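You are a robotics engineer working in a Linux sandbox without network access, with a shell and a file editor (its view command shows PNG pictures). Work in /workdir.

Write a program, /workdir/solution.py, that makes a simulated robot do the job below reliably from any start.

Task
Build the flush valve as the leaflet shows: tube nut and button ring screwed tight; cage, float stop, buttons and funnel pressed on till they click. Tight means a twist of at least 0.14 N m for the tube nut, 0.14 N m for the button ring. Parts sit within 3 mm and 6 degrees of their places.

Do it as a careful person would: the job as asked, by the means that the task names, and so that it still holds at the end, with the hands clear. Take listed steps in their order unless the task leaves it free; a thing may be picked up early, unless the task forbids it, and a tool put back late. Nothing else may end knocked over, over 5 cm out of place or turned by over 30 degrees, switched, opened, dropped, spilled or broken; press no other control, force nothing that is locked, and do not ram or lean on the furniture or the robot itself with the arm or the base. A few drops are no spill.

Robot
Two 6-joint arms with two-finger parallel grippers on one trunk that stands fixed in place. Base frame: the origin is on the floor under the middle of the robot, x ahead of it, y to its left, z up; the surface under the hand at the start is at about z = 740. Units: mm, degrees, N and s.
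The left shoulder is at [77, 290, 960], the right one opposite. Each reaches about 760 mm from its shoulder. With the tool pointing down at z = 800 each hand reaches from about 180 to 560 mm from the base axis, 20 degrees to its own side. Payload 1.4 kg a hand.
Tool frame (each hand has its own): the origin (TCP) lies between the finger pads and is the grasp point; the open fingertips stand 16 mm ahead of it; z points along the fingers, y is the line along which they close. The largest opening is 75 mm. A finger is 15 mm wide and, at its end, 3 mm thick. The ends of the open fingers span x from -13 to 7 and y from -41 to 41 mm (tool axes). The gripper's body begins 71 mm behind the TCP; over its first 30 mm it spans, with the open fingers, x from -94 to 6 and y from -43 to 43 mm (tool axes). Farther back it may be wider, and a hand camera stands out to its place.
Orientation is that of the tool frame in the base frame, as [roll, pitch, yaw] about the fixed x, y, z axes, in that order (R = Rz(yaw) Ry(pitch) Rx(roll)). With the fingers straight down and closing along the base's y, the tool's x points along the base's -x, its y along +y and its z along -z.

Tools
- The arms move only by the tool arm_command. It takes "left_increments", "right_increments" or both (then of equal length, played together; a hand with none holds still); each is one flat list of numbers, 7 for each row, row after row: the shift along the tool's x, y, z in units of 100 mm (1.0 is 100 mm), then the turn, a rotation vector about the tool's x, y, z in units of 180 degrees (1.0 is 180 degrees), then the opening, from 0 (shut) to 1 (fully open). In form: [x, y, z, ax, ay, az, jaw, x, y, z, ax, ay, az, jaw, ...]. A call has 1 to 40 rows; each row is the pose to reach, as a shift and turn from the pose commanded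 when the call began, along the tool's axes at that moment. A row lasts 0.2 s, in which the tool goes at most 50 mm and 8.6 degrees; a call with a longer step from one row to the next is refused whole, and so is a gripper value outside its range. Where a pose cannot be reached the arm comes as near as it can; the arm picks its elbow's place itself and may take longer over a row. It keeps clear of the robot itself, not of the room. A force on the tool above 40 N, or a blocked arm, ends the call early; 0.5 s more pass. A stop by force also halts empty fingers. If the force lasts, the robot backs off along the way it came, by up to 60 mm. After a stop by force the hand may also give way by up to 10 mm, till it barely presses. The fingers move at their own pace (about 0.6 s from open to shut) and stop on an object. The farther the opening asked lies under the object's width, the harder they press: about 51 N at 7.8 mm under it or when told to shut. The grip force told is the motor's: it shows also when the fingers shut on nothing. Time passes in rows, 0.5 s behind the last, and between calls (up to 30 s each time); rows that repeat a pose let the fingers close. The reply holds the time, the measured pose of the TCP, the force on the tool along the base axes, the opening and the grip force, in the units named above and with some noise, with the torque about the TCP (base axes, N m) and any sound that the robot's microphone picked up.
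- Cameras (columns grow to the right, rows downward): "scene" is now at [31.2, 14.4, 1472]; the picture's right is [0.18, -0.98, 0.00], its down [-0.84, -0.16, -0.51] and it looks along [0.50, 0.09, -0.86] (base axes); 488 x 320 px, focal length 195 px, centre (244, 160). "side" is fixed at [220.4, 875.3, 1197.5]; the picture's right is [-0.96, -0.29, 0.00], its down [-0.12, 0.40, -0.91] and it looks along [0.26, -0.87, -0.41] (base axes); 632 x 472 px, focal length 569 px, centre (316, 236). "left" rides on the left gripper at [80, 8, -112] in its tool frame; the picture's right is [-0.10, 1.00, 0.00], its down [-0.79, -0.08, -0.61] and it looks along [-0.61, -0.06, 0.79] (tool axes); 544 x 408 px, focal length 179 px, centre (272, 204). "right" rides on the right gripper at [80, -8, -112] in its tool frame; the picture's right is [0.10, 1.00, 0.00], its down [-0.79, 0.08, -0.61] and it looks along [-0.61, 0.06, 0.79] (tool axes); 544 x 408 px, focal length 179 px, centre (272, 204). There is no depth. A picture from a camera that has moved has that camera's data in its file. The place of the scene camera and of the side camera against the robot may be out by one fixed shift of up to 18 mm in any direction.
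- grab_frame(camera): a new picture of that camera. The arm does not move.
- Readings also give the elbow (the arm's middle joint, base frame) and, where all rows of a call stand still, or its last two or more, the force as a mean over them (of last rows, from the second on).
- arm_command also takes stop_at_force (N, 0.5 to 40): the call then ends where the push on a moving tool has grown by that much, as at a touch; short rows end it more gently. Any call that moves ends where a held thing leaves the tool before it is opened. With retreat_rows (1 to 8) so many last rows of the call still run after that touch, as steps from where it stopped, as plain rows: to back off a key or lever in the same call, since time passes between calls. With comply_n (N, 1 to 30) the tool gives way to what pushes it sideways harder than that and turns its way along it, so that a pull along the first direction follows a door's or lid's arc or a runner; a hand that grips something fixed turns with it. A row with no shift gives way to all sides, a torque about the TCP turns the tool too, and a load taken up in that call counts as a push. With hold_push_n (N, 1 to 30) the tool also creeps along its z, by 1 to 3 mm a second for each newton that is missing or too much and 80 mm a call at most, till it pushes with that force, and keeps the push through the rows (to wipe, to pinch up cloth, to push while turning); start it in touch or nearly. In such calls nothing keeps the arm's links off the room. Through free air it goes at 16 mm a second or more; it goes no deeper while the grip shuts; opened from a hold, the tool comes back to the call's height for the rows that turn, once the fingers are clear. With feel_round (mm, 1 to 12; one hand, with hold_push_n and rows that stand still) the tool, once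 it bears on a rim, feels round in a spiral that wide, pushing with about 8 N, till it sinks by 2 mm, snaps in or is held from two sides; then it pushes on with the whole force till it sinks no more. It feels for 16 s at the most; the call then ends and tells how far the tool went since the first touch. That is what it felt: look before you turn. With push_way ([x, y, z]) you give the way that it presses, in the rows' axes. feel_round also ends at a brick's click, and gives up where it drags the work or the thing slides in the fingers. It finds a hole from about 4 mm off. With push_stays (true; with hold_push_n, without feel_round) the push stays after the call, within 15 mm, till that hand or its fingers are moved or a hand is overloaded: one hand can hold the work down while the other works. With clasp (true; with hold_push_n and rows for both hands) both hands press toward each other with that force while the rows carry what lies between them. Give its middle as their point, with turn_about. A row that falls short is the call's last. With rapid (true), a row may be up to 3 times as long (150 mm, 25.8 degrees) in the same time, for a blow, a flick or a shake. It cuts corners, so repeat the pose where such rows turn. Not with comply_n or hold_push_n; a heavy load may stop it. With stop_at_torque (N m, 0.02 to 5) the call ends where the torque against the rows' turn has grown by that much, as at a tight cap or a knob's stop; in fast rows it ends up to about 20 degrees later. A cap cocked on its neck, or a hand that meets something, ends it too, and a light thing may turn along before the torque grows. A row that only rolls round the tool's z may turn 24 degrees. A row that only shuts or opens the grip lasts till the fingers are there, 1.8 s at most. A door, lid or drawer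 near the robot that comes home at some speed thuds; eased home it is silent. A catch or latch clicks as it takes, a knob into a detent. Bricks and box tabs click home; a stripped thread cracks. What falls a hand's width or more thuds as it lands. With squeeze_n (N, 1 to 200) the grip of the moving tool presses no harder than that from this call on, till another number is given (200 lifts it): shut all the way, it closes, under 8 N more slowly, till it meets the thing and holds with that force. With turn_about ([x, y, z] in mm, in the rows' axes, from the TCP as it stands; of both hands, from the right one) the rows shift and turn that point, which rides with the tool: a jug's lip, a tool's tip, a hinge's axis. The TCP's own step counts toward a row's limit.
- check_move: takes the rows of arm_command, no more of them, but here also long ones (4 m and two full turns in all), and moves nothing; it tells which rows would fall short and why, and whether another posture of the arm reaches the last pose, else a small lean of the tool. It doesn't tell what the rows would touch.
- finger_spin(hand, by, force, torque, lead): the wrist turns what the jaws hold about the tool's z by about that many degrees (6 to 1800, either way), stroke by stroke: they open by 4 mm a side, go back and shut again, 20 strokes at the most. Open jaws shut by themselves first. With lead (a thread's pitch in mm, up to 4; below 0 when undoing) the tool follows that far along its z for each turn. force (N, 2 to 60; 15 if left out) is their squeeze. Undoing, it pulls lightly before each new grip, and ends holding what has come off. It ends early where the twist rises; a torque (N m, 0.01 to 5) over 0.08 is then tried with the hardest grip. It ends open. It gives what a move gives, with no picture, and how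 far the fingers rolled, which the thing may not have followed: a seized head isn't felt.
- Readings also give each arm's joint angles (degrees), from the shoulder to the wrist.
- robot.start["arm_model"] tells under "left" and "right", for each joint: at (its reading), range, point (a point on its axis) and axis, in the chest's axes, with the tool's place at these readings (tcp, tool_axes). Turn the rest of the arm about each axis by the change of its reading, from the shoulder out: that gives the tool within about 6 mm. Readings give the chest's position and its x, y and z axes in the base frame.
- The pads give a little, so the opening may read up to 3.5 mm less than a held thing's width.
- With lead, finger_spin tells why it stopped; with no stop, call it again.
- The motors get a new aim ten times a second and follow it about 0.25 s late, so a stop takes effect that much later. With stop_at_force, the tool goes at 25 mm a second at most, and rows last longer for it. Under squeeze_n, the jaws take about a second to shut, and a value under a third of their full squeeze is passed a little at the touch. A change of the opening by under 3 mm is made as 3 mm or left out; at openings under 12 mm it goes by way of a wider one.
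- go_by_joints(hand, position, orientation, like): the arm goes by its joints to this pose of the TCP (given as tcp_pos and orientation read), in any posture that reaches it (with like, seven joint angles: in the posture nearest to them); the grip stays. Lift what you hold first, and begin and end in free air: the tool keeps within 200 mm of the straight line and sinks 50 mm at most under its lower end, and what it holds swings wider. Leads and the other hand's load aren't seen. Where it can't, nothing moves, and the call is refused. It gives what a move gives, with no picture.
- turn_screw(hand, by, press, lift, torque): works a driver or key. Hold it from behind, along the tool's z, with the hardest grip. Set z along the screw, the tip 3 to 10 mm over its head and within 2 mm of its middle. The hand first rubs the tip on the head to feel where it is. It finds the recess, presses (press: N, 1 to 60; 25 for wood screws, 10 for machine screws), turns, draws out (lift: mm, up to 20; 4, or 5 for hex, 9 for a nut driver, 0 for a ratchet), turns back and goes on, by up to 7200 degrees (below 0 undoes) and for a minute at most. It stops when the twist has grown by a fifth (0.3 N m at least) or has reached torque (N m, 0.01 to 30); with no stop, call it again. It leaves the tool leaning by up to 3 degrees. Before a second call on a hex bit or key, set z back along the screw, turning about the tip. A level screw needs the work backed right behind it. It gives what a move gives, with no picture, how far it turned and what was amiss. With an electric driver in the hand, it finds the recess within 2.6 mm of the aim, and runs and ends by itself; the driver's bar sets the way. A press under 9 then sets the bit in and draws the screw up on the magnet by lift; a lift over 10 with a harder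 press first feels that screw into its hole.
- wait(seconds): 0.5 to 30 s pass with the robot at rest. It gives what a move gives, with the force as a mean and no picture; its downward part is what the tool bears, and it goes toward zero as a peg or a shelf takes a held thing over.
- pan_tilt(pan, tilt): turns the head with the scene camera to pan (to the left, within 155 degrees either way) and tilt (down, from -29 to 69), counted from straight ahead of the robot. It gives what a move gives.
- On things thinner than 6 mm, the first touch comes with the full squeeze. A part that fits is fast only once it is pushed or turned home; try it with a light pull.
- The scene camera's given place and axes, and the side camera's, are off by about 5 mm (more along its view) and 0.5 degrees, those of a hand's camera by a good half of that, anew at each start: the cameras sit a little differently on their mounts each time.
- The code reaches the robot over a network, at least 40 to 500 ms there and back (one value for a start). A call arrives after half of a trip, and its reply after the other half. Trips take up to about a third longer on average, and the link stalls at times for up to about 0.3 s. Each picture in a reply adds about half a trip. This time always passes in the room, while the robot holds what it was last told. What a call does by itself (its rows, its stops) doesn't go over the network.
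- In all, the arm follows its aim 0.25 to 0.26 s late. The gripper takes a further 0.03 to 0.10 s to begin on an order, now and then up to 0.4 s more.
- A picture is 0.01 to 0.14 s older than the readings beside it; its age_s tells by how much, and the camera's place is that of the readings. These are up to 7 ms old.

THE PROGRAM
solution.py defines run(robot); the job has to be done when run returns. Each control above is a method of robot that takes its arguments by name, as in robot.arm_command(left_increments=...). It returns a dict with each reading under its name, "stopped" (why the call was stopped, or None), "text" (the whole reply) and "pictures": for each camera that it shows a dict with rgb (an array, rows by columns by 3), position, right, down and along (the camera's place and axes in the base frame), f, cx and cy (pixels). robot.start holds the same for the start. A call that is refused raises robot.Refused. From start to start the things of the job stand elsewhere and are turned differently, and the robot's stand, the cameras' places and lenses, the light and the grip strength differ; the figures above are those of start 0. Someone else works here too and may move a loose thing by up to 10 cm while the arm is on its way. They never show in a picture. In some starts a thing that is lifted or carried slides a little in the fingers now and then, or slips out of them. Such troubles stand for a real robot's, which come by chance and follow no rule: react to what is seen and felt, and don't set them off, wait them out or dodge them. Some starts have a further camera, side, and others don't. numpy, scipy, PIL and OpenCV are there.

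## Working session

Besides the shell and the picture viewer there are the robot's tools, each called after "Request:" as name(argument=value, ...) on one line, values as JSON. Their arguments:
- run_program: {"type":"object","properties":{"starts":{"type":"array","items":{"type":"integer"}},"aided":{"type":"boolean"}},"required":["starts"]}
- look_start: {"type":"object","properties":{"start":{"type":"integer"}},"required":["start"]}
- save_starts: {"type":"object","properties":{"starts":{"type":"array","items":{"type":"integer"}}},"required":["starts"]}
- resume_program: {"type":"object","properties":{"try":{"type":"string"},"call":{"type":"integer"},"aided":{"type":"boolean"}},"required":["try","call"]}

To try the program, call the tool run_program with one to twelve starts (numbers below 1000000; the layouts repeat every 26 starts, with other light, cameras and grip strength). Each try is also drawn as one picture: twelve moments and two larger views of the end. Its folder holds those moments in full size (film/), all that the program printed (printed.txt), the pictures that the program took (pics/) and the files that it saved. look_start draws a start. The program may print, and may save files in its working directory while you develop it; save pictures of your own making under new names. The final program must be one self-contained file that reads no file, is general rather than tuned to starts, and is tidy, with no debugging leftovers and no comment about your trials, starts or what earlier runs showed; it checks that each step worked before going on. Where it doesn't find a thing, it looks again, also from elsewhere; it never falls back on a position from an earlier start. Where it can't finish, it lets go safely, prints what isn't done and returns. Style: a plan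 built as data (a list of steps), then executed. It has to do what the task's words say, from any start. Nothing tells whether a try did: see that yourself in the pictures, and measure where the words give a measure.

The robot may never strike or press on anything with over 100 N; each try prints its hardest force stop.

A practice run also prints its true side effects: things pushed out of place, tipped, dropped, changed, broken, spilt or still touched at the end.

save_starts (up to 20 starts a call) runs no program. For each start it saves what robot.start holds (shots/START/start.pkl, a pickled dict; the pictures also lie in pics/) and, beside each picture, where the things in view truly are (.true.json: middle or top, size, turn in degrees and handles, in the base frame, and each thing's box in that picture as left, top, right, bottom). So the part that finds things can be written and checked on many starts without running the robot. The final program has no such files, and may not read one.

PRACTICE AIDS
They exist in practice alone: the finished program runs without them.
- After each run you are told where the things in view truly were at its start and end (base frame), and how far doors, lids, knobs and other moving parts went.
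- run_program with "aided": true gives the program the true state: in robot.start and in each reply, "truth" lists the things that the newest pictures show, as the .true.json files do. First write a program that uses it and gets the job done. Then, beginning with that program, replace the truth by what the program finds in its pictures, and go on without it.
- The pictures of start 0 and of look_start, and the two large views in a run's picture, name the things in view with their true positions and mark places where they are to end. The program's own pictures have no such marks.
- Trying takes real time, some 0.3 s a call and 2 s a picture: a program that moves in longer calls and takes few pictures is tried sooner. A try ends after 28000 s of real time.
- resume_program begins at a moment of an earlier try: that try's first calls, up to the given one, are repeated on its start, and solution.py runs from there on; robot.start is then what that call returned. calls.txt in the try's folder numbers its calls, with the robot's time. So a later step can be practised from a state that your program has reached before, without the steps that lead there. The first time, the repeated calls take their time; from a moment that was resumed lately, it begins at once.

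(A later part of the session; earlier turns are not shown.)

```bash
cd /workdir && cat src/h_find.py
```

```text
# ---------------------------------------------------------------- finding things

TABLE_HALF = np.array([357, 710.0])
TABLE_TOP = Solid(box((-357, 357), (-710, 710), (-1, 0)))
WALLS = Solid(box((365, 600), (-1000, 1000), (0, 900)), box((-600, 600), (-1100, -810), (0, 900)))
LEAFLET = Solid(Block([(x + t, y, z) for x, z in ((0, 0), (138, 263)) for y in (-210, 210) for t in (0, 4)]))
LEAFLET_ROOM = Solid(Block([(x, y, z) for x, z in ((-6, 0), (136, 272), (155, 272), (200, 0)) for y in (-222, 222)]))
UNSEEN = Solid(box((150, 900), (-800, 800), (-200, 6)))       # lifted to the height of the parts not yet found
LOOKOUTS = (290, 470, 30, 5), (450, 420, 0, 25), (300, 280, -10, 0), (470, 250, -25, 25), (440, 60, -10, 25), (300, 60, -30, 0)
SPOTS = np.mgrid[200:761:70, -630:631:70, TABLE:TABLE + 1].reshape(3, -1).T
CHANCE, SURE = 0.38, 1.2       # the score that a wrong pose may get; the evidence that settles where a part is


def overhead(picture):
    """The picture as a camera in the same place would take it if it looked straight down, at 4 mm a pixel."""
    eye = picture.stated[:3, 3]
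    v, u = np.mgrid[:330, :560]
    ground = np.dstack([1400.0 - 4 * v, 1120.0 - 4 * u, 0 * u + TABLE])
    return Picture(dict(rgb=picture.sample(picture.rgb, picture.project(carry(inv(picture.stated), ground))),
                        f=(eye[2] - TABLE) / 4, cx=(1122 - eye[1]) / 4, cy=(1402 - eye[0]) / 4, position=eye,
                        right=[0, -1, 0], down=[-1, 0, 0], along=[0, 0, -1]))


def locate(picture, camera, solid, colour, guesses, reach, screens=()):
    """Slides each guessed pose over the table by up to reach pixels; returns pairs of score and pose, best first."""
    found = []
    for T in guesses:
        edges = picture.edges(camera, solid, T, screens)
        if edges:
            (score, offset), = peaks(picture.scores(edges, colour, reach), 1)
            middle = carry(T, edges.points.mean(0))
            moved = picture.on_level(camera, picture.project(carry(inv(camera), middle)) + offset, middle[2])
            found.append((score * min(1, 0.3 + edges.seen), shift(*moved - middle) @ T))
    return sorted(found, key=lambda pair: -pair[0])


def find_furniture(picture):
    """The poses of the table and of the leaflet on it, and the worse of their scores."""
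    top = overhead(picture)

    def best(solid, colour, guesses, reach, yaws):
        score, T = locate(top, top.stated, solid, colour, guesses, reach)[0]
        for _ in range(2):
            score, T = locate(top, top.stated, solid, colour, T @ turn('z', yaws), 8)[0]
        return score, T

    guesses = shift(600, 0, TABLE) @ turn('z', np.arange(-60, 61, 2))
    score, table = best(TABLE_TOP, 'wood', guesses, 65, np.arange(-1, 1.1, 0.5))
    guesses = [table @ shift(x, y) @ turn('z', yaw) for x in (0, 150) for y in range(-450, 451, 150) for yaw in (-8, -3, 3, 8)]
    second, leaflet = best(LEAFLET, 'white', guesses, 35, np.arange(-4, 4.1))
    return table, leaflet, min(score, second)


def bare(picture, camera, screens):
    """Where in the picture the screens leave the nearer part of the table in sight."""
    width, height = picture.extent
    P = picture.on_level(camera, np.mgrid[1.5:width:4, 1.5:height:4].T, TABLE)
    points, eye = P.reshape(-1, 3), camera[:3, 3]
    free = norm(points - eye, axis=1) < 650
    for solid, T in screens:
        free[free] = ~solid.hides(carry(inv(T), points[free]), carry(inv(T), eye))
    return cv2.erode(np.kron(free.reshape(P.shape[:2]), np.ones((4, 4))).astype(np.uint8), np.ones((5, 5))) > 0


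def patches(mask):
    """The pixels of each patch in a mask."""
    count, labels, stats, _ = cv2.connectedComponentsWithStats(
        cv2.morphologyEx(mask.astype(np.uint8), cv2.MORPH_CLOSE, np.ones((3, 3))))
    return [np.argwhere(labels == k)[:, ::-1] for k in range(1, count) if 15 < stats[k, cv2.CC_STAT_AREA] < 25000]


def sightings(picture, camera, name, patch, screens):
    """The poses, for each way of resting, in which a part may explain a patch of its colour."""
    solid = SHAPES[name]

    def silhouette(T):
        return cv2.convexHull(picture.project(carry(inv(camera) @ T, solid.extremes)).astype(np.float32))

    def slide(T, yaws, reach):
        middle = shift(*carry(T, solid.middle))
        guesses = [S for S in middle @ turn('z', yaws) @ inv(middle) @ T if 0.12 < area / cv2.contourArea(silhouette(S)) < 3]
        return locate(picture, camera, solid, COLOUR[name], guesses, reach, screens)

    area = cv2.contourArea(cv2.convexHull(patch.astype(np.int32)))
    for rest in rests(name):
        spot = picture.on_level(camera, patch.mean(0), carry(rest, solid.middle)[2])
        reach = int(0.7 * solid.radius * picture.focal / norm(spot - camera[:3, 3])) + 4
        turned = name in KEYED or lying(rest)
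        found = slide(shift(*spot[:2]) @ rest, np.arange(0, 360, 15) if turned else [0], reach)[:2]
        if turned and found:
            found += slide(found[0][1], [180], reach)
            found = [pair for _, T in found for pair in slide(T, np.arange(-8, 9, 4), 3 + reach // 8)[:1]]
        yield from (T for score, T in found if score > CHANCE)


@dataclass
class Sight:
    """A picture of the table, the camera's pose, and the solids that hide some of it."""
    picture: Picture
    camera: np.ndarray
    screens: list

    def evidence(self, name, T):
        """How much this picture speaks for a part's being at T, or against it."""
        edges = self.picture.edges(self.camera, SHAPES[name], T, self.screens)
        if not edges:
            return 0.0
        score = self.picture.scores(edges, COLOUR[name], 3).max() * (1 if tilt(T) < 20 else 0.92)
        return (score - CHANCE) * edges.seen ** 2 * min(300 / norm((T - self.camera)[:3, 3]), 1.6)


@dataclass
class Lead:
    """A pose that a part may have, and the evidence for it."""
    name: str
    pose: np.ndarray
    weight: float = 0.0

    def weigh(self, sights):
        for sight in sights:
            if self.weight > -0.6:
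                self.weight += sight.evidence(self.name, self.pose)
        return self


def alike(name, A, B):
    """Whether two poses of a part may be two sightings of the same."""
    axis, middle = 0 if name in KEYED else 2, SHAPES[name].middle
    agree = A[:3, axis] @ B[:3, axis]
    return norm(carry(A, middle) - carry(B, middle)) < 45 and (abs(agree) if name in REVERSIBLE else agree) > 0.8


def overlap(name, T, other, S):
    return clearance(SHAPES[name], T[None], [(SHAPES[other], S)])[0] < 0 or (
        norm(carry(T, SHAPES[name].middle)[:2] - carry(S, SHAPES[other].middle)[:2]) < 25)


class Finder(Scene):
    """Finds the parts, and notices when one is no longer where it was."""

    def __init__(self, robot):
        super().__init__(robot)
        self.trust = dict.fromkeys(SHAPES, 0.0)     # how much speaks for each part's being where it is believed to be
        self.album, self.leads = [], []             # the pictures of the search that is under way, and what they suggest
        self.covered = np.zeros(len(SPOTS))         # how well each spot on the table has been searched
        self.unproven = set()                       # knobs that may rest the other way round than believed
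        self.viewpoint = np.zeros(3)

    def bottom(self, name):
        """The lowest of the parts that are put together with this one."""
        while self.belief.parent[name] in SHAPES:
            name = self.belief.parent[name]
        return name

    def family(self, name):
        return [other for other in self.parts() if self.bottom(other) == self.bottom(name)]

    def loose(self, name):
        return name not in self.belief or self.family(name) == [name] and not self.root(name)

    def unsure(self):
        return [name for name in SHAPES if self.trust[name] < SURE and self.loose(name)]

    def lose(self, name):
        """Stops trusting where a part is; the search for it begins there."""
        self.covered = norm(SPOTS[:, :2] - self.belief[name][:2, 3], axis=1) / 100
        self.trust[name] = 0.0

    def dropped(self, name):
        self.lose(name)
        self.belief.forget(name)
        self.unproven |= {name} & set(KNOBS)

    def inside_table(self, points):
        """How far inside the table's edges each point (x, y) is."""
        return (TABLE_HALF - abs((points - self.table[:2, 3]) @ self.table[:2, :2])).min(-1)

    def settle(self, name):
        """Takes in that a part rests on the table."""
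        belief = self.belief
        rest = min(rests(name), key=lambda R: abs(tilt(R) - tilt(belief[name])))
        if lying(rest):
            belief.pin(name, lambda T: T[2, 2:] - rest[2, 2:], [0.002, 0.1])
        else:
            belief.pin(name, lambda T: T[2, [0, 1, 3]] - rest[2, [0, 1, 3]], [0.001, 0.001, 0.1])

    def look(self, hand, *doubts):
        """Loose parts that new viewpoints should show and don't come into doubt."""
        rating, eye = super().look(hand, *doubts), self.belief[hand + ' camera'][:3, 3]
        if norm(eye - self.viewpoint) > 60:
            self.viewpoint = eye
            for name, (edges, share) in rating.items():
                if self.loose(name) and edges.seen > 0.8 and edges.size > 15:
                    self.trust[name] = min(self.trust[name] + share - FAIR, SURE + 1)
        return rating

    def discover(self, picture, hand, names):
        """Searches a picture for these parts, and puts each where all pictures together speak most for it."""
        belief = self.belief
        self.study(picture, hand)
        camera = belief[hand + ' camera']
        placed = {name: belief[name] for name in self.parts() if name not in names}
        sight = Sight(picture, camera, self.arm_solids(hand, self.arms.joints(hand))[:2] + self.other_arm(hand)
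                      + [(LEAFLET, self.leaflet)] + [(SHAPES[name], T) for name, T in placed.items()])
        free, X = bare(picture, camera, sight.screens), carry(inv(camera), SPOTS)
        pixels = picture.project(X)
        self.covered += picture.inside(pixels, 15) * picture.sample(np.float32(free), pixels) * (250 / norm(X, axis=1)) ** 2
        self.album.insert(0, sight)
        new = [Lead(name, belief[name]) for name in names if name in belief]
        new += [Lead(name, T) for name in names for patch in patches((picture.tint(COLOUR[name]) > 0.5) & free)
                if self.inside_table(picture.on_level(camera, patch.mean(0), TABLE + 10)[:2]) > -25
                for T in sightings(picture, camera, name, patch, sight.screens)]
        self.leads = ([lead.weigh([sight]) for lead in self.leads if lead.name in names and lead.weight > 0]
                      + [lead.weigh(self.album) for lead in new])
        self.leads.sort(key=lambda lead: -lead.weight)
        chosen = {}
        for lead in self.leads:
            name, T = lead.name, lead.pose
            if lead.weight > 0.1 and not any(overlap(name, T, other, S) for other, S in placed.items() if other != name):
                if name not in chosen:
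                    chosen[name], placed[name], self.trust[name] = lead, T, lead.weight
                elif not alike(name, T, placed[name]):
                    self.trust[name] = min(self.trust[name], 4 * (chosen[name].weight - lead.weight))
        for name in names:
            if name in belief and name in chosen and not alike(name, belief[name], placed[name]):
                belief.forget(name)
            if name in chosen and name not in belief:
                belief.put(name, hand + ' camera', inv(camera) @ placed[name], spread(10, 6))
                belief.attach(name, None)
                self.settle(name)
                self.unproven |= {name} & set(KNOBS) if lying(placed[name]) else set()
            self.trust[name] *= name in chosen
        self.study(picture, hand)

    def furnish(self, unseen=()):
        """Sets the fixed obstacles, with a lid over the table as high as the tallest of the unseen parts."""
        heights = [np.ptp(SHAPES[name].corners, axis=0)[[1, 2]].max() + 24 * (not self.loose(name)) for name in unseen]
        self.fixtures = [(UNSEEN, shift(z=TABLE + height)) for height in sorted(heights)[-1:]]
        if self.table is not None:
            self.fixtures += [(WALLS, self.table), (LEAFLET_ROOM, self.leaflet)]

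    def survey(self):
        """Finds the furniture with the head's camera, and takes pictures all over the table with the hands' cameras."""
        self.furnish(SHAPES)
        for hand in SIDE:
            self.park(hand)
        views, tour = [], []
        for pan, down_by in ((0, 58), (12, 52), (-12, 52)):
            self.robot.pan_tilt(pan=pan, tilt=down_by)
            picture = self.frame('scene')
            views.append((*find_furniture(picture), picture))
            if views[-1][2] > 0.5:
                break
        self.table, self.leaflet, _, overview = max(views, key=lambda view: view[2])
        self.furnish(SHAPES)
        for hand, side in SIDE.items():
            for x, y, heading, lean in LOOKOUTS:
                with suppress(NoWay):
                    self.travel(hand, shift(x, y * side, 940) @ down(heading * side, lean))
                    tour.append((hand, self.shoot(hand), self.arms.joints(hand)))
            self.park(hand)
        self.chart(tour, overview)

    def chart(self, tour, overview):
        """Goes through the pictures twice: the bright parts first serve to calibrate the cameras, then all are sought."""
        belief, now = self.belief, dict(self.belief.joints)
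        for names in ([name for name in SHAPES if COLOUR[name] in HUES], SHAPES):
            self.album, self.leads, self.trust = [], [], dict.fromkeys(SHAPES, 0.0)
            for hand, picture, joints in tour:
                belief.read(hand, joints)
                self.calibrate(hand, picture)
                self.discover(picture, hand, [name for name in self.unsure() if name in names])
                belief.read(hand, now[hand])
            belief.put('head', None, overview.stated, spread(14, 1.2))
            solids = {name: (SHAPES[name], COLOUR[name]) for name in self.parts()}
            overview.stated = align(belief, overview, 'head', solids, lambda *_: [])[0]['head']
            self.table, self.leaflet, _ = find_furniture(overview)

    def approach(self, point, merit, distances, but=()):
        """Takes either hand to where it sees a point; returns that hand, or None."""
        for hand in sorted(SIDE, key=lambda hand: norm(point[:2] - shoulder(hand)[:2])):
            for crowded in (True, False):
                if not self.busy(hand) and self.go_and_see(hand, point, merit, distances=distances, but=but):
                    return hand
                if crowded and norm((self.belief[OTHER[hand]][:3, 3] - point)[:2]) < 250:
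                    self.park(OTHER[hand])
        return None

    def overlook(self, point, radius, but):
        """Takes a hand to a view from above, and from a side picked by chance, of all within a radius of the point."""
        side, near = unit(self.random.normal(size=2)), max(160, 4.5 * radius)
        return self.approach(point, lambda way: 0.7 * way[:, :2] @ side - 2 * abs(way[:, 2] - 0.8),
                             near + np.array([0, 50, 110, 180]), but)

    def relocate(self):
        """Finds the valve again after it has been moved."""
        family = self.family('foot')
        self.furnish(family)
        for _ in range(6):
            hand = self.overlook(carry(self.belief['foot'], [0, 0, 50]), 65, family)
            if hand and self.sees(hand, 'foot', 60, range(0, 360, 20)):
                self.trust['foot'] = 2 * SURE
                break
        self.furnish()

    def search(self, *needed):
        """Looks at the parts in doubt from new sides, and over the table for the missing, till all are known."""
        belief, visits = self.belief, dict.fromkeys(SHAPES, 0)
        if self.trust['foot'] < SURE and not self.loose('foot'):
            self.relocate()
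        for _ in range(40):
            unsure = self.unsure()
            wanted = [name for name in unsure if name in needed or visits[name] < 8 or name == 'foot']
            if not wanted:
                break
            self.furnish(unsure)
            name = min(wanted, key=lambda name: visits[name] + 2.5 * (name not in belief))
            visits[name] += 1
            if name in belief and (visits[name] == 1 or self.trust[name] > 0 and visits[name] % 4):
                hand = self.overlook(carry(belief[name], SHAPES[name].middle), SHAPES[name].radius, unsure)
            else:
                spot = SPOTS[(self.covered + 99 * (self.inside_table(SPOTS[:, :2]) < 0)).argmin()]
                self.covered += 0.7 * (norm(SPOTS - spot, axis=1) < 80)
                hand = self.overlook(spot, 50, unsure)
            if hand:
                self.discover(self.shoot(hand), hand, unsure)
            if visits[name] > 5 and self.trust[name] > SURE / 2:
                self.trust[name] = SURE
        self.album, self.leads = [], []
        self.furnish()
        missing = [name for name in ('foot', *needed) if self.trust[name] < SURE / 4 and name in self.unsure()]
        if missing:
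            raise Trouble('cannot find the ' + ' and the '.join(missing))

    def hollowness(self, name, top):
        """How much one end of a knob looks like the one with the bore, or None if it can't be seen."""
        profile, belief = SHAPES[name].pieces[0].profile, self.belief
        bore, (radius, height) = profile[1, 0], profile.max(0)
        outward = belief[name][:3, 2] * (1 if top else -1)
        hand = self.approach(carry(belief[name], [0, 0, height * top]), lambda way: 3 * (way @ outward).clip(None, 0.85),
                             (130, 160, 200), [name])
        if hand and self.sees(hand, name):
            picture, M = self.shoot(hand), inv(belief[hand + ' camera']) @ belief[name]
            if unit(-M[:3, 3]) @ M[:3, 2] * (1 if top else -1) > 0.4:
                a = np.linspace(0, 2 * np.pi, 24, endpoint=False)
                inner, outer = (picture.sample(picture.rgb, picture.project(carry(
                    M, np.c_[r * np.cos(a), r * np.sin(a), 0 * a + height * top]))) for r in (0.45 * bore, (bore + radius) / 2))
                face = np.median(outer, axis=0)
                return np.median(norm(inner - face, axis=1)) / (norm(face) + 30)
        return None

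    def check_ends(self, name):
        """Looks from close by which way round a knob rests; it stays unproven till that was seen with it standing."""
        belief, votes = self.belief, 0.0
        up = belief[name][2, 2]
        for sign in (1, -1):
            value = self.hollowness(name, sign > 0) if sign * up > -0.5 and abs(votes) < 0.2 else None
            votes += 0 if value is None else sign * (0.3 - value)
        if votes < 0:
            middle = shift(*SHAPES[name].middle)
            belief.local[name] = belief[name] @ middle @ turn('x', 180) @ inv(middle)
        if votes and not lying(belief[name]):
            self.unproven.discard(name)

    def likeness(self, rating, name):
        """How well a picture bears out a part and its family."""
        seen = [rating[other] for other in self.family(name) if other in rating]
        return np.average([share for _, share in seen], weights=[edges.weight.sum() for edges, _ in seen]) if seen else 0

    def sees(self, hand, name, mm=30, yaws=(0, -15, 15, -30, 30)):
        """Whether a new picture shows the part within about so many mm and such turns; the belief follows it."""
        picture, belief, base = self.shoot(hand), self.belief, self.bottom(name)
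        best = self.likeness(self.study(picture, hand, (base, spread([4, 4, 0.1], [0.1, 0.1, 6]))), name), belief.copy()
        if best[0] > (FAIR if mm <= 30 else 0.6):
            return True
        before, turned = belief.copy(), base in KEYED or lying(belief[base])
        for yaw in yaws if turned else (0,):
            belief.become(before.copy())
            middle = shift(*carry(belief[base], SHAPES[base].middle))
            belief.local[base] = middle @ turn('z', yaw) @ inv(middle) @ belief[base]
            belief.loosen(base, spread([mm, mm, 0.1], [0.1, 0.1, 8]))
            best = max(best, (self.likeness(self.study(picture, hand), name), belief.copy()), key=lambda pair: pair[0])
        belief.become(best[1] if best[0] > 0.55 else before)
        return best[0] > 0.55
```

```bash
cd /workdir && cat src/i_skills.py
```

```text
# ---------------------------------------------------------------- handling parts

WORK_ROOM = Solid(box((-100, 135), (-70, 70), (-10, 300)), box((-120, 180), (-115, 115), (33, 300)))
CARRYING_GRIP, HARDEST_GRIP = 35, 200


def pairing(name, pick, place):
    """The best grasp for both ends of a move: its merit, its index and the index of its heading at the pick."""
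    total = pick + (place if name in KEYED else place.max(1, keepdims=True))
    return total.max(), *np.unravel_index(total.argmax(), total.shape)


class Handler(Finder):
    """Picks parts up and puts them down."""

    def __init__(self, robot):
        super().__init__(robot)
        self.whim = 0.0         # chance in the choice of grasps, so that a new attempt differs from the last

    def level(self, name):
        """A part's pose; a round part is turned about its axis till its x points ahead, or down if it lies."""
        T = self.belief[name]
        return T if name in KEYED else T @ turn('z', 180 + bearing(T[2, :2]) if lying(T) else bearing(T[0, :2]))

    def merits(self, name, T, spare=6, rise=40, strict=True):
        """For each hand, the merit of every grasp and heading on the part at T."""
        obstacles, count = self.standing([name]), len(grasps(name)[0])
        return {hand: self.grasp_merits(hand, name, T, spare, rise, obstacles, strict)
                + self.whim * self.random.normal(size=(count, 1)) for hand in SIDE}

    # ------------------------------------------------------------ room on the table

    def free_spots(self, name, lasting):
        """Spots with room for a part, in turn within reach of both hands and of each; lasting ones spare the site."""
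        spots = np.mgrid[200:620:15, -570:571:15].reshape(2, -1).T.astype(float)
        points = np.c_[spots, np.full(len(spots), TABLE + 8)]
        gaps = [solid.distance(carry(inv(T), points)) - 12 * (carry(T, solid.extremes)[:, 2].max() > TABLE + 40)
                for solid, T in self.standing([name]) + [(WORK_ROOM, self.site)] * lasting]
        gap = np.min(gaps + [self.inside_table(spots) + 15], axis=0)
        gap -= norm(SHAPES[name].extremes[:, :2], axis=1).max()
        merit = np.where(gap > 12, gap.clip(0, 45), -np.inf) - norm(spots - self.belief[name][:2, 3], axis=1) / 30
        reach = np.array([norm(spots - shoulder(hand)[:2], axis=1) for hand in SIDE])
        left, right = (abs(reach - 360) - 50).clip(0)
        both, chosen = (reach.max(0) - 450).clip(0) / 2 + (280 - reach.min(0)).clip(0), []
        for cost in (both, left, right, both, left, right):
            for k in best_first(merit - cost)[:1]:
                chosen.append(spots[k])
                merit[norm(spots - spots[k], axis=1) < 70] = -np.inf
        return chosen

    def stages(self, name, lasting=False):
        """Free poses for a part on the table, in batches: standing, then lying or turned."""
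        spots, (upright, *others) = self.free_spots(name, lasting), rests(name)
        turned = [upright] if name in KEYED else [R for R in others if lying(R)]
        yield [shift(*spot) @ R for spot in spots for R in [upright] + [R for R in others if not lying(R)] * lasting]
        yield [shift(*spot) @ turn('z', yaw) @ R for spot in spots[:3] for R in turned for yaw in range(0, 360, 45)]

    def crowding(self, site):
        """The parts that lie where the valve would stand at that site."""
        return [name for name in self.parts() if name != 'foot' and not self.belief.parent[name]
                and WORK_ROOM.distance(carry(inv(site) @ self.belief[name], SHAPES[name].extremes)).min() < 0]

    def choose_site(self):
        """Where the foot shall stand: across the robot, with the socket well within reach of one hand."""
        options = []
        for hand, side in SIDE.items():
            for x, y in np.mgrid[280:501:15, 30:241:15].reshape(2, -1).T:
                site = shift(x, y * side, TABLE) @ turn('z', 90 * side)
                near = norm(carry(site, [SOCKET_X, 0, 0])[:2] - shoulder(hand)[:2])
                far = norm(site[:2, 3] - shoulder(OTHER[hand])[:2])
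                if (290 < near < 385 and self.inside_table(carry(site, SHAPES['foot'].corners)[:, :2]).min() > 25
                        and clearance(WORK_ROOM, site[None], self.fixtures)[0] > 0):
                    options.append((abs(near - 330) / 25 + max(far - 450, 0) / 50 + len(self.crowding(site)), site))
        if not options:
            raise Trouble('there is no room on the table')
        return min(options, key=lambda option: option[0])[1]

    # ------------------------------------------------------------ taking

    def confirm(self, hand, name):
        """Makes sure that a part is still about where it is believed to be."""
        if not any(self.sees(hand, name) for _ in range(2)):
            self.lose(self.bottom(name))
            raise Trouble('the %s is not where it was' % name)

    def miss(self, hand, T):
        return (self.belief[hand] - T)[:3, 3]

    def grasp_pose(self, name, grasp, heading):
        """Where the tool has to be to grasp the part as it is now believed to rest."""
        T = self.level(name)
        if name not in KEYED and tilt(T) < 20:
            T = shift(*carry(T, [0, 0, grasp.height])) @ shift(z=-grasp.height)
        return T @ grasp.tool(heading)

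    def close_on(self, hand, name, grasp, heading, squeeze):
        """Brings the open hand down round a part and shuts it."""
        arms = self.arms
        for _ in range(4):
            arms.line(hand, self.grasp_pose(name, grasp, heading), mm=16)
            self.confirm(hand, name)
            miss = self.miss(hand, self.grasp_pose(name, grasp, heading))
            if norm(miss) > 15 or (abs(miss) < [1.3, 1.3, 1.5]).all():
                break
        if norm(miss) > 4:
            raise Trouble('the %s hand does not get round the %s' % (hand, name))
        self.held[hand] = name, grasp
        arms.grip(hand, 0, squeeze)
        if not -6 < arms.opening(hand) - grasp.width < 2:
            raise Trouble('the fingers missed the %s' % name)

    def seize(self, hand, name, grasp, heading, squeeze, spare=6):
        """Goes to a part, makes sure that it is still there, and shuts the hand on it."""
        arms, target = self.arms, self.grasp_pose(name, grasp, heading)
        over = carry(self.belief[name], SHAPES[name].extremes)[:, 2].max() - target[2, 3] + 16
        self.make_way(hand, [target, shift(z=40) @ target], grasp.opening(spare))
        self.travel(hand, lifted(target, min(over + 14, 60)), grasp.opening(spare))
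        self.confirm(hand, name)
        target = self.grasp_pose(name, grasp, heading)
        if norm(self.miss(hand, target)[:2]) > 2.5:
            arms.line(hand, lifted(target, min(over + 4, 55)))
        self.close_on(hand, name, grasp, heading, squeeze)

    def take(self, hand, name, grasp):
        """Takes in that the fingers have centred the part and now carry it."""
        belief = self.belief
        belief.attach(name, hand)
        belief.loosen(name, spread([0.4, 2, 0.3], [2, 0.6, 0.6 if name in KEYED else 2]), grasp.pads)
        belief.pin(name, lambda T: np.r_[carry(T, [0, 0, grasp.height])[1], T[1, 2]], [0.2, 0.01])

    def pick(self, hand, name, grasp, heading):
        self.seize(hand, name, grasp, heading, SQUEEZE.get(name, CARRYING_GRIP))
        self.take(hand, name, grasp)
        self.arms.line(hand, shift(z=30) @ self.belief[hand], mm=20)
        self.check_held(hand)

    def check_held(self, hand, viewers=(), doubts=()):
        """Looks at the part in the fingers, allowing for its having slid."""
        name, grasp = self.held[hand]
        if self.arms.opening(hand) < grasp.width - 7:
            raise Trouble('the %s has slipped out of the fingers' % name)
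        for viewer in (hand, *viewers):
            slide = spread([4, 0.2, 4], [0.5, 6, 1])
            rating = self.look(viewer, (name, slide, grasp.pads), *doubts)
            if viewer == hand and name in rating and rating[name][1] < FAIR:
                self.look(hand, (name, 2.5 * slide, grasp.pads))

    # ------------------------------------------------------------ putting down

    def tool_for(self, name, T):
        """The tool's pose that puts the held part at T."""
        return T @ inv(self.belief.local[name])

    def best_turn(self, hand, T, rise):
        """The merit and the turn about its axis with which the held part is best put at T."""
        name, grasp = self.held[hand]
        turns = turn('z', np.zeros(1) if name in KEYED else np.arange(0, 360, 5.0))
        poses = self.tool_for(name, shift(z=2.5) @ T @ turns)
        merit = self.ease_of(hand, poses, self.standing(), grasp.opening(4), rise, strict=False)
        return merit.max(), turns[merit.argmax()]

    def spin_for(self, hand, T, rise):
        merit, spin = self.best_turn(hand, T, rise)
        if not np.isfinite(merit):
            raise Trouble('the %s cannot be put there as it is held' % self.held[hand][0])
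        return spin

    def carry_to(self, hand, T):
        name, grasp = self.held[hand]
        self.make_way(hand, [self.tool_for(name, T)])
        self.travel(hand, self.tool_for(name, T))
        self.belief.loosen(name, spread([0.5, 0.1, 0.5], [0.1, 1, 0.1]), grasp.pads)

    def let_go(self, hand, rise=35):
        arms = self.arms
        arms.line(hand, self.belief[hand], hold=2)
        arms.grip(hand, self.held.pop(hand)[1].opening(4))
        arms.line(hand, lifted(self.belief[hand], rise), mm=20)

    def put_down(self, hand, T):
        arms, belief, name = self.arms, self.belief, self.held[hand][0]
        T = T @ self.spin_for(hand, T, 40)
        self.carry_to(hand, shift(z=25) @ T)
        self.check_held(hand)
        arms.line(hand, self.tool_for(name, shift(z=6) @ T), mm=16)
        arms.line(hand, self.tool_for(name, shift(z=-2.5) @ T), mm=4, touch=True)
        belief.attach(name, None)
        belief.loosen(name, spread([1, 1, 2], 2))
        self.settle(name)
        self.let_go(hand)
        self.confirm(hand, name)

    def put_aside(self, hand):
        """Puts the held part down wherever that is easiest."""
        for batch in self.stages(self.held[hand][0]):
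            rated = [(self.best_turn(hand, T, 40)[0], T) for T in batch]
            merit, T = max(rated, key=lambda option: option[0], default=(-np.inf, None))
            if np.isfinite(merit):
                return self.put_down(hand, T)
        raise Trouble('there is no place to put the %s down' % self.held[hand][0])

    # ------------------------------------------------------------ whole moves

    def next_move(self, name, goals):
        """The first move on the best way to one of the goals, by way of the table if need be.

        A goal is a pose (None for the part's seat) with its merits.  Returns the hand, the grasp, its heading, the pose
        to take the part to, and whether that is a goal.
        """
        start, staged = self.merits(name, self.level(name)), []
        nodes = ends = [(T, merits, 0.0) for T, merits in goals]
        for batch in ([], *self.stages(name)):
            staged += [(T, self.merits(name, T)) for T in batch]
            for _ in range(2):
                nodes = ends + [(T, m, max(worth + pairing(name, m[h], n[h])[0] - 3 for _, n, worth in nodes for h in SIDE))
                                for T, m in staged]
            total, hand, T, merits, worth = max(((worth + pairing(name, start[h], m[h])[0], h, T, m, worth)
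                                                 for T, m, worth in nodes for h in SIDE), key=lambda option: option[0])
            if total > (-16 if batch else -8):
                break
        if not np.isfinite(total):
            raise Trouble('no grasp brings the %s nearer to its place' % name)
        _, k, heading = pairing(name, start[hand], merits[hand])
        return hand, grasps(name)[0][k], HEADINGS[heading], T, worth == 0

    def fetch(self, name, goals):
        """Leaves the part in a hand that can take it to one of the goals(); returns that hand and goal."""
        for _ in range(4):
            if name in self.unproven:
                self.check_ends(name)
            hand, grasp, heading, T, last = self.next_move(name, goals())
            self.pick(hand, name, grasp, heading)
            if last:
                return hand, T
            self.put_down(hand, T)
        raise Trouble('the %s does not get into a good grasp' % name)

    def move(self, name, poses):
        """Takes a part to one of these poses on the table."""
        self.put_down(*self.fetch(name, lambda: [(T, self.merits(name, T)) for T in poses]))

    def clear_away(self, name):
        """Takes a part off the site, if it can be done, in the way that it rests or upright."""
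        rest = tilt(self.belief[name])
        self.move(name, [T for batch in self.stages(name, lasting=True) for T in batch
                         if tilt(T) < 1 or abs(tilt(T) - rest) < 10][:14])
```

```bash
cd /workdir && cat src/j_build.py
```

```text
# ---------------------------------------------------------------- building

@dataclass(frozen=True)
class Fit:
    """A part, the part on which it sits, and its seat (x, z) there.

    stops are the heights over the seat at which it meets something, each with the play that it has there.
    """
    part: str
    base: str
    seat: tuple
    stops: tuple
    finish: str = 'rest'

    @property
    def clear(self):
        """The height over the seat at which the part is free of everything."""
        return self.stops[0][0] + 10 * (self.part == 'nut')


SHOVED = 'foot', spread([4, 4, 0.1], [0.3, 0.3, 5])
PUSHES = 8, 15, 20, 24, 28, 31, 34
SPIRAL = np.array([0.6 * np.sqrt(k) * turn('z', 137.5 * k)[:2, 0] for k in (0, *range(14))])
SCREW_STEP, PITCH = 3, 2.0
STIFF, TIGHT = 0.1, 0.2       # N m; the second leaves the 0.14 asked for after the arm's own friction


class Builder(Handler):
    """Puts parts together."""

    def __init__(self, robot):
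        super().__init__(robot)
        self.fast = set()       # the parts that have clicked or are tight

    def seat(self, fit, height=0.0):
        T = self.belief[fit.base] @ shift(fit.seat[0], 0, fit.seat[1] + height)
        if fit.part == 'cover':
            T = T @ turn('z', bearing(carry(inv(T) @ self.belief['tube'], [0, 0, 130])))
        return T

    def offset(self, fit):
        """The part's pose seen from its seat."""
        return inv(self.seat(fit)) @ self.belief[fit.part]

    def height(self, fit):
        return self.offset(fit)[2, 3]

    def stray(self, fit, aside=(0, 0)):
        """How far the part's mouth, or the cover's eye, is from where it has to pass, or from that far aside of it."""
        points = np.array([[0, 0, 0]] + [[SOCKET_X, 0, 8]] * (fit.part == 'cover'))
        return norm((carry(self.offset(fit), points) - points)[:, :2] - aside, axis=1).max()

    def goal(self, fit):
        """The merits of the grasps for putting the part on; one that has to click is held nearly from above."""
        unfit = [[-np.inf if not g.mounts else -(g.lean / 25) ** 4 * (fit.finish == 'click')] for g in grasps(fit.part)[0]]
        return {hand: merit + unfit for hand, merit in self.merits(fit.part, self.seat(fit), 4, fit.clear + 15).items()}

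    def watch(self, hand, fit, poses):
        """Puts the other hand's camera where it sees the joint from the side, across this hand's own view.

        Returns the hands that watch.
        """
        viewer, belief = OTHER[hand], self.belief
        point = self.seat(fit, fit.stops[-1][0] + 4)[:3, 3]
        own = unit((carry(poses[-1], belief.local[hand + ' camera'][:3, 3]) - point)[:2])
        arm = [solid for T in poses for solid in self.arm_solids(hand, belief.reach(hand, T))]
        below = ['foot'] + [name for name in self.parts() if norm(belief[name][:2, 3] - point[:2]) < 15]

        def merit(towards):
            across = abs(unit(towards[:, :2]) @ [own[1], -own[0]])
            return 1.5 * across.clip(0, 0.8) - 1.5 * (abs(towards[:, 2] - 0.3) - 0.12).clip(0)

        if self.go_and_see(viewer, point, merit, but=below, arm=arm):
            return [viewer]
        self.make_way(hand, poses)
        return []

    def jostle(self, fit, grasp):
        """Allows for what a touch between the parts may have done."""
        self.belief.loosen('foot', spread([0.7, 0.7, 0.02], [0.05, 0.05, 0.7]))
        self.belief.loosen(fit.part, spread([0.3, 0.05, 0.3], [0.3, 1, 0.2]), grasp.pads)
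        if fit.part == 'nut':
            self.belief.loosen('tube', spread(0.05, [0.4, 0.4, 0]))

    def hover(self, hand, fit):
        """Brings the held part over its seat, wherever the valve stands by now; returns its turn and who watches."""
        for _ in range(3):
            seat, top = self.seat(fit), shift(z=fit.clear + 15)
            spin = self.spin_for(hand, seat, fit.clear + 15)
            self.carry_to(hand, seat @ top @ spin)
            viewers = self.watch(hand, fit, [self.tool_for(fit.part, T @ spin) for T in (seat, seat @ top)])
            self.check_held(hand)
            if not any(self.sees(viewer, 'foot') for viewer in (*viewers, hand)):
                self.relocate()
            elif norm((self.seat(fit) - seat)[:3, 3]) < 12:
                return spin, viewers
        raise Trouble('the %s does not get over its seat' % fit.part)

    def bring_on(self, hand, fit):
        """Lowers the held part past each of its stops; where it bears on one, it tries again in a spiral round there."""
        arms = self.arms
        spin, viewers = self.hover(hand, fit)

        def move_to(height, aside, **options):
            arms.line(hand, self.tool_for(fit.part, self.seat(fit, height) @ shift(*aside) @ spin), **options)
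            if arms.loaded[hand]:
                self.jostle(fit, self.held[hand][1])
            self.check_held(hand, viewers, [SHOVED])

        arms.heard = ''
        for height, play in fit.stops:
            threaded = fit.finish == 'screw' and height == fit.stops[-1][0]
            for aside in play * SPIRAL:
                for _ in range(3):
                    move_to(height + 3.5, aside, mm=8)
                    if self.stray(fit, aside) < 0.6 * play:
                        break
                move_to(height - 7.5, aside, mm=2.5, hold=2, touch=True)
                if self.height(fit) < height + (2 if threaded else -3):
                    break
            else:
                raise Trouble('the %s does not go on' % fit.part)
        return viewers

    def lower(self, hand, fit):
        """Slides the held part down to its seat."""
        spin = turn('z', bearing(self.offset(fit)[:2, 0]))
        for _ in range(3):
            if self.arms.line(hand, self.tool_for(fit.part, self.seat(fit, -2) @ spin), mm=5, touch=True,
                              stop_at_force=15, may_stop=True):
                break
        self.jostle(fit, self.held[hand][1])

    def press(self, hand, fit):
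        """Presses the held part home, harder and harder till it clicks."""
        arms = self.arms
        q, point, force = arms.commanded(hand), self.belief.local[fit.part][:3, 3], 0
        arms.grip(hand, 0, HARDEST_GRIP)
        for push in PUSHES:
            if 'snap' in arms.heard or not arms.bear(hand, q, point, np.linspace(force, push, 3)[1:], may_stop=True):
                break
            force = push
        if force:
            arms.bear(hand, arms.joints(hand), point, np.linspace(force, 0, 5)[1:] * arms.loaded[hand], hold=1)
        if 'snap' in arms.heard:
            self.fast.add(fit.part)
        self.jostle(fit, self.held[hand][1])

    def leave(self, hand, fit, viewers=()):
        """Lets go of a part that is on its base, and looks how it sits; tells whether it is seen there."""
        belief = self.belief
        spin = turn('z', bearing((inv(belief[fit.base]) @ belief[fit.part])[:2, 0]))
        height = max(self.height(fit), 0)
        likely = 0 if fit.finish == 'rest' or fit.part in self.fast else min(height, fit.stops[-1][0])
        belief.put(fit.part, fit.base, shift(fit.seat[0], 0, fit.seat[1] + likely) @ spin, spread([0.4, 0.4, 1], 1))
        self.let_go(hand, rise=25)
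        ratings = [self.look(viewer, SHOVED, (fit.part, spread([0.1, 0.1, 3 + min(height, 15)], 0.1)))
                   for viewer in (hand, *viewers)]
        return any(rating[fit.part][1] > FAIR for rating in ratings if fit.part in rating)

    def regrip(self, fit):
        """Takes a part that is on its base from above; returns the hand."""
        merits = self.merits(fit.part, self.level(fit.part), 4, 25, strict=False)
        steep = np.array([[-(g.lean / 15) ** 2] for g in grasps(fit.part)[0]])
        hand = max(SIDE, key=lambda h: (merits[h] + steep).max())
        merit, k, heading = pairing(fit.part, merits[hand], steep)
        if not np.isfinite(merit):
            raise Trouble('the %s cannot be gripped in its place' % fit.part)
        grasp = grasps(fit.part)[0][k]
        self.seize(hand, fit.part, grasp, HEADINGS[heading], SQUEEZE.get(fit.part, CARRYING_GRIP), 4)
        self.take(hand, fit.part, grasp)
        return hand

    def stroke(self, fit):
        """The hand, the grasp and the headings, clockwise, of the longest turn on the part where it is."""
        T, every, options = shift(*self.belief[fit.part][:3, 3]), grasps(fit.part)[0], []
        for hand, merit in self.merits(fit.part, T, 6, 12).items():
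            for k in np.flatnonzero((np.isfinite(merit).sum(1) > 1) & (not self.busy(hand))):
                q = self.belief.reach(hand, T @ every[k].tool(HEADINGS))
                for first in range(len(HEADINGS)):
                    worth, i = 0, first
                    while merit[k, i] > -6 and abs(q[i] - q[min(i + 1, first)]).max() < 40 and first - i < 11:
                        worth, i = worth + 1 / (1 - 0.4 * min(merit[k, i], 0)), i - 1
                    if first - i > 2:
                        options.append((worth, hand, every[k], HEADINGS[first] - np.arange(0, 15 * (first - i - 1) + 1, SCREW_STEP)))
        if not options:
            raise Trouble('there is no room to turn the %s' % fit.part)
        return max(options, key=lambda option: option[0])[1:]

    def hold_foot(self, hand, poses):
        """Grips the foot by its rod, clear of the other hand at these poses."""
        arm = [solid for q in self.belief.reach(OTHER[hand], poses) for solid in self.arm_solids(OTHER[hand], q, 60)]
        holds = [Grasp(lean, 42, 16, 4, x=ROD_X) for lean in range(-60, 61, 5)]
        merit = self.ease_of(hand, self.belief['foot'] @ np.array([g.tool(HEADINGS) for g in holds]), self.standing(),
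                             holds[0].opening(6), 70, arm=arm)
        for k, heading in zip(*np.unravel_index(best_first(merit)[:1], merit.shape)):
            self.seize(hand, 'foot', holds[k], HEADINGS[heading], HARDEST_GRIP)

    def twist(self, hand, fit, headings):
        """Turns the gripped part through the headings till it stiffens, then on in small steps till it is tight.

        If no hand holds the foot, a push keeps it still.  Returns the headings that were passed.
        """
        arms, grasp = self.arms, self.held[hand][1]
        point, (push, firm) = grasp.pads[:3, 3], (6, 6) if self.busy(OTHER[hand]) else (18, 28)
        path = self.belief.reach(hand, self.grasp_pose(fit.part, grasp, headings))
        q, last, twists = arms.lead(hand, path), len(path) - 1, []
        arms.bear(hand, q[0], point, np.linspace(0, push, 4)[1:], hold=0)
        if not arms.bear(hand, q[last % 2::2], point, push, stop_at_torque=STIFF, may_stop=True):
            last, push = norm(path - arms.joints(hand), axis=1).argmin(), firm
            q = path - path[last] + arms.joints(hand)
            arms.bear(hand, q[last], point, np.linspace(0, push, 5)[1:], hold=0)
            for last in range(len(q))[last + 1:last + 15]:
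                arms.bear(hand, q[last], point, push, hold=1)
                twists.append(arms.load(hand)[5])
                if twists[-1] > 0.4 or sum(twists[-4:]) > 4 * 0.28:
                    break
        if twists and (twists[-1] > 0.4 or sum(twists[-4:]) > 4 * TIGHT):
            self.fast.add(fit.part)
        arms.bear(hand, arms.joints(hand), point, np.linspace(push, 0, 5)[1:], hold=0)
        return headings[:last + 1]

    def screw(self, fit):
        """Turns the part stroke by stroke till it is tight; a light grip on the nut slips before its thread strips."""
        arms, belief, planned, turned = self.arms, self.belief, None, 0
        squeeze = 30 if fit.part == 'nut' else HARDEST_GRIP
        while turned < 1450 and fit.part not in self.fast:
            if planned is None or (abs(log(inv(planned) @ belief['foot'])) > spread(8, 10)).any():
                hand, grasp, headings = self.stroke(fit)
                poses = self.grasp_pose(fit.part, grasp, headings[::5])
                if fit.part == 'nut' and not self.busy(OTHER[hand]):
                    self.hold_foot(OTHER[hand], np.r_[poses, lifted(poses[:1], 60)])
                self.make_way(hand, poses, grasp.opening(6))
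                self.seize(hand, fit.part, grasp, headings[0], squeeze)
                planned = belief['foot']
            else:
                arms.jaw[hand] = grasp.opening(6)
                arms.follow(hand, lifted(self.grasp_pose(fit.part, grasp, passed[::-1]), 12), mm=20)
                self.confirm(hand, fit.part)
                self.close_on(hand, fit.part, grasp, headings[0], squeeze)
            passed = self.twist(hand, fit, headings)
            self.let_go(hand, 12)
            turned += np.ptp(passed) + SCREW_STEP
            belief.local[fit.part] = shift(z=-min(PITCH * np.ptp(passed) / 360, self.height(fit))) @ belief.local[fit.part]
            belief.loosen('foot', spread([2, 2, 0.02], [0.05, 0.05, 3]))
            belief.loosen(fit.part, spread([0.1, 0.1, 0.3], 0.3))
            seen = self.sees(hand, fit.part)
        if self.busy(OTHER[hand]):
            self.let_go(OTHER[hand])
            seen = self.sees(OTHER[hand], 'foot')
        if not seen:
            self.lose('foot')

    def mount(self, fit):
        """Puts a part on and makes it fast, going on from where an earlier attempt has left it."""
        belief, hand, viewers = self.belief, None, []
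        if belief.parent[fit.part] != fit.base:
            hand, _ = self.fetch(fit.part, lambda: [(None, self.goal(fit))])
            viewers = self.bring_on(hand, fit)
        elif fit.finish != 'screw' and fit.part not in self.fast:
            hand = self.regrip(fit)
        if hand:
            if fit.finish == 'click':
                self.press(hand, fit)
            elif fit.finish == 'rest':
                self.lower(hand, fit)
            self.leave(hand, fit, viewers)
        if fit.finish == 'screw' and fit.part not in self.fast:
            self.screw(fit)
        if fit.finish != 'rest' and fit.part not in self.fast:
            raise Trouble('the %s %s' % (fit.part, 'is not tight' if fit.finish == 'screw' else 'has not clicked'))
        if fit.finish == 'rest' and self.height(fit) > 2.5:
            raise Trouble('the %s sits too high' % fit.part)
        belief.pin(fit.part, lambda T: T[2, 3:] - fit.seat[1], [0.3])

    def prepare(self):
        """Stands the foot where both hands can work on it, with room round it."""
        if self.site is None:
            self.site = self.choose_site()
        for name in self.crowding(self.site):
            self.clear_away(name)
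        if (abs(log(inv(self.site) @ self.belief['foot'])) > spread(15, 12)).any():
            self.move('foot', [self.site])

    def free_hands(self, fit=None):
        """Gets rid of what the hands hold: a part that is on its base stays there, another goes back on the table."""
        arms, belief = self.arms, self.belief
        for hand, (name, grasp) in list(self.held.items()):
            arms.grip(hand, 0, SQUEEZE.get(name, CARRYING_GRIP))
            gone = arms.opening(hand) < grasp.width - 7
            lined_up = fit and fit.part == name and self.stray(fit) < 5
            if belief.parent[name] != hand:
                self.let_go(hand)
                if gone:
                    self.lose(self.bottom(name))
            elif lined_up and (gone or self.height(fit) < fit.stops[0][0] - 3):
                if not self.leave(hand, fit) and gone:
                    self.dropped(name)
            elif gone:
                self.dropped(name)
                self.let_go(hand)
            else:
                arms.line(hand, shift(z=20) @ belief[hand], mm=10)
                self.put_aside(hand)

    def attempt(self, action, *fit):
        """Tries a step several times and tells if it worked; each try begins with empty hands and a look for what is lost."""
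        for count in range(7):
            self.whim = 0.5 * min(count, 2)
            try:
                self.free_hands(*fit)
                if count > 1:
                    for hand in SIDE:
                        self.park(hand)
                if self.table is not None:
                    self.search(*(f.part for f in fit))
                action(*fit)
                return True
            except (Trouble, self.robot.Refused) as trouble:
                print('Trouble:', trouble)
        return False

    def withdraw(self, fit=None):
        """Empties the hands and takes them clear of the work."""
        for hand in SIDE:
            for action in (lambda: self.free_hands(fit), lambda: self.park(hand)):
                with suppress(Trouble, self.robot.Refused):
                    action()


PLAN = [
    Fit('tube', 'foot', (SOCKET_X, 16), ((18, 1.1),)),
    Fit('nut', 'tube', (0, 8), ((116, 1.2), (7, 1)), 'screw'),
    Fit('seal', 'foot', (0, 16), ((56, 1.4),)),
    Fit('piston', 'foot', (0, 30), ((42, 1.4),)),
    Fit('ring float', 'piston', (0, 4), ((64, 2),)),
    Fit('cage', 'foot', (0, 16), ((82, 4), (8, 1.5)), 'click'),
    Fit('side float', 'foot', (ROD_X, 50), ((50, 1.4),)),
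    Fit('float stop', 'foot', (ROD_X, 90), ((10, 1.6),), 'click'),
    Fit('cover', 'cage', (0, 92), ((34, 1.4), (8, 2))),
    Fit('button ring', 'cover', (0, 14), ((8, 0.8),), 'screw'),
    Fit('small button', 'cover', (GREEN_X, 22), ((9, 1.5),), 'click'),
    Fit('large button', 'cover', (BLUE_X, 22), ((9, 1.5),), 'click'),
    Fit('funnel', 'tube', (0, 124), ((10, 1),), 'click'),
]


def run(robot):
    builder, undone, fit = Builder(robot), list(PLAN), None
    if builder.attempt(builder.survey) and builder.attempt(builder.prepare):
        for fit in PLAN:
            if builder.attempt(builder.mount, fit):
                undone.remove(fit)
            elif builder.belief.parent.get(fit.part) != fit.base:
                break
    builder.withdraw(fit)
    print('Not done: ' + ', '.join(fit.part for fit in undone) if undone else 'The valve is built.')
```

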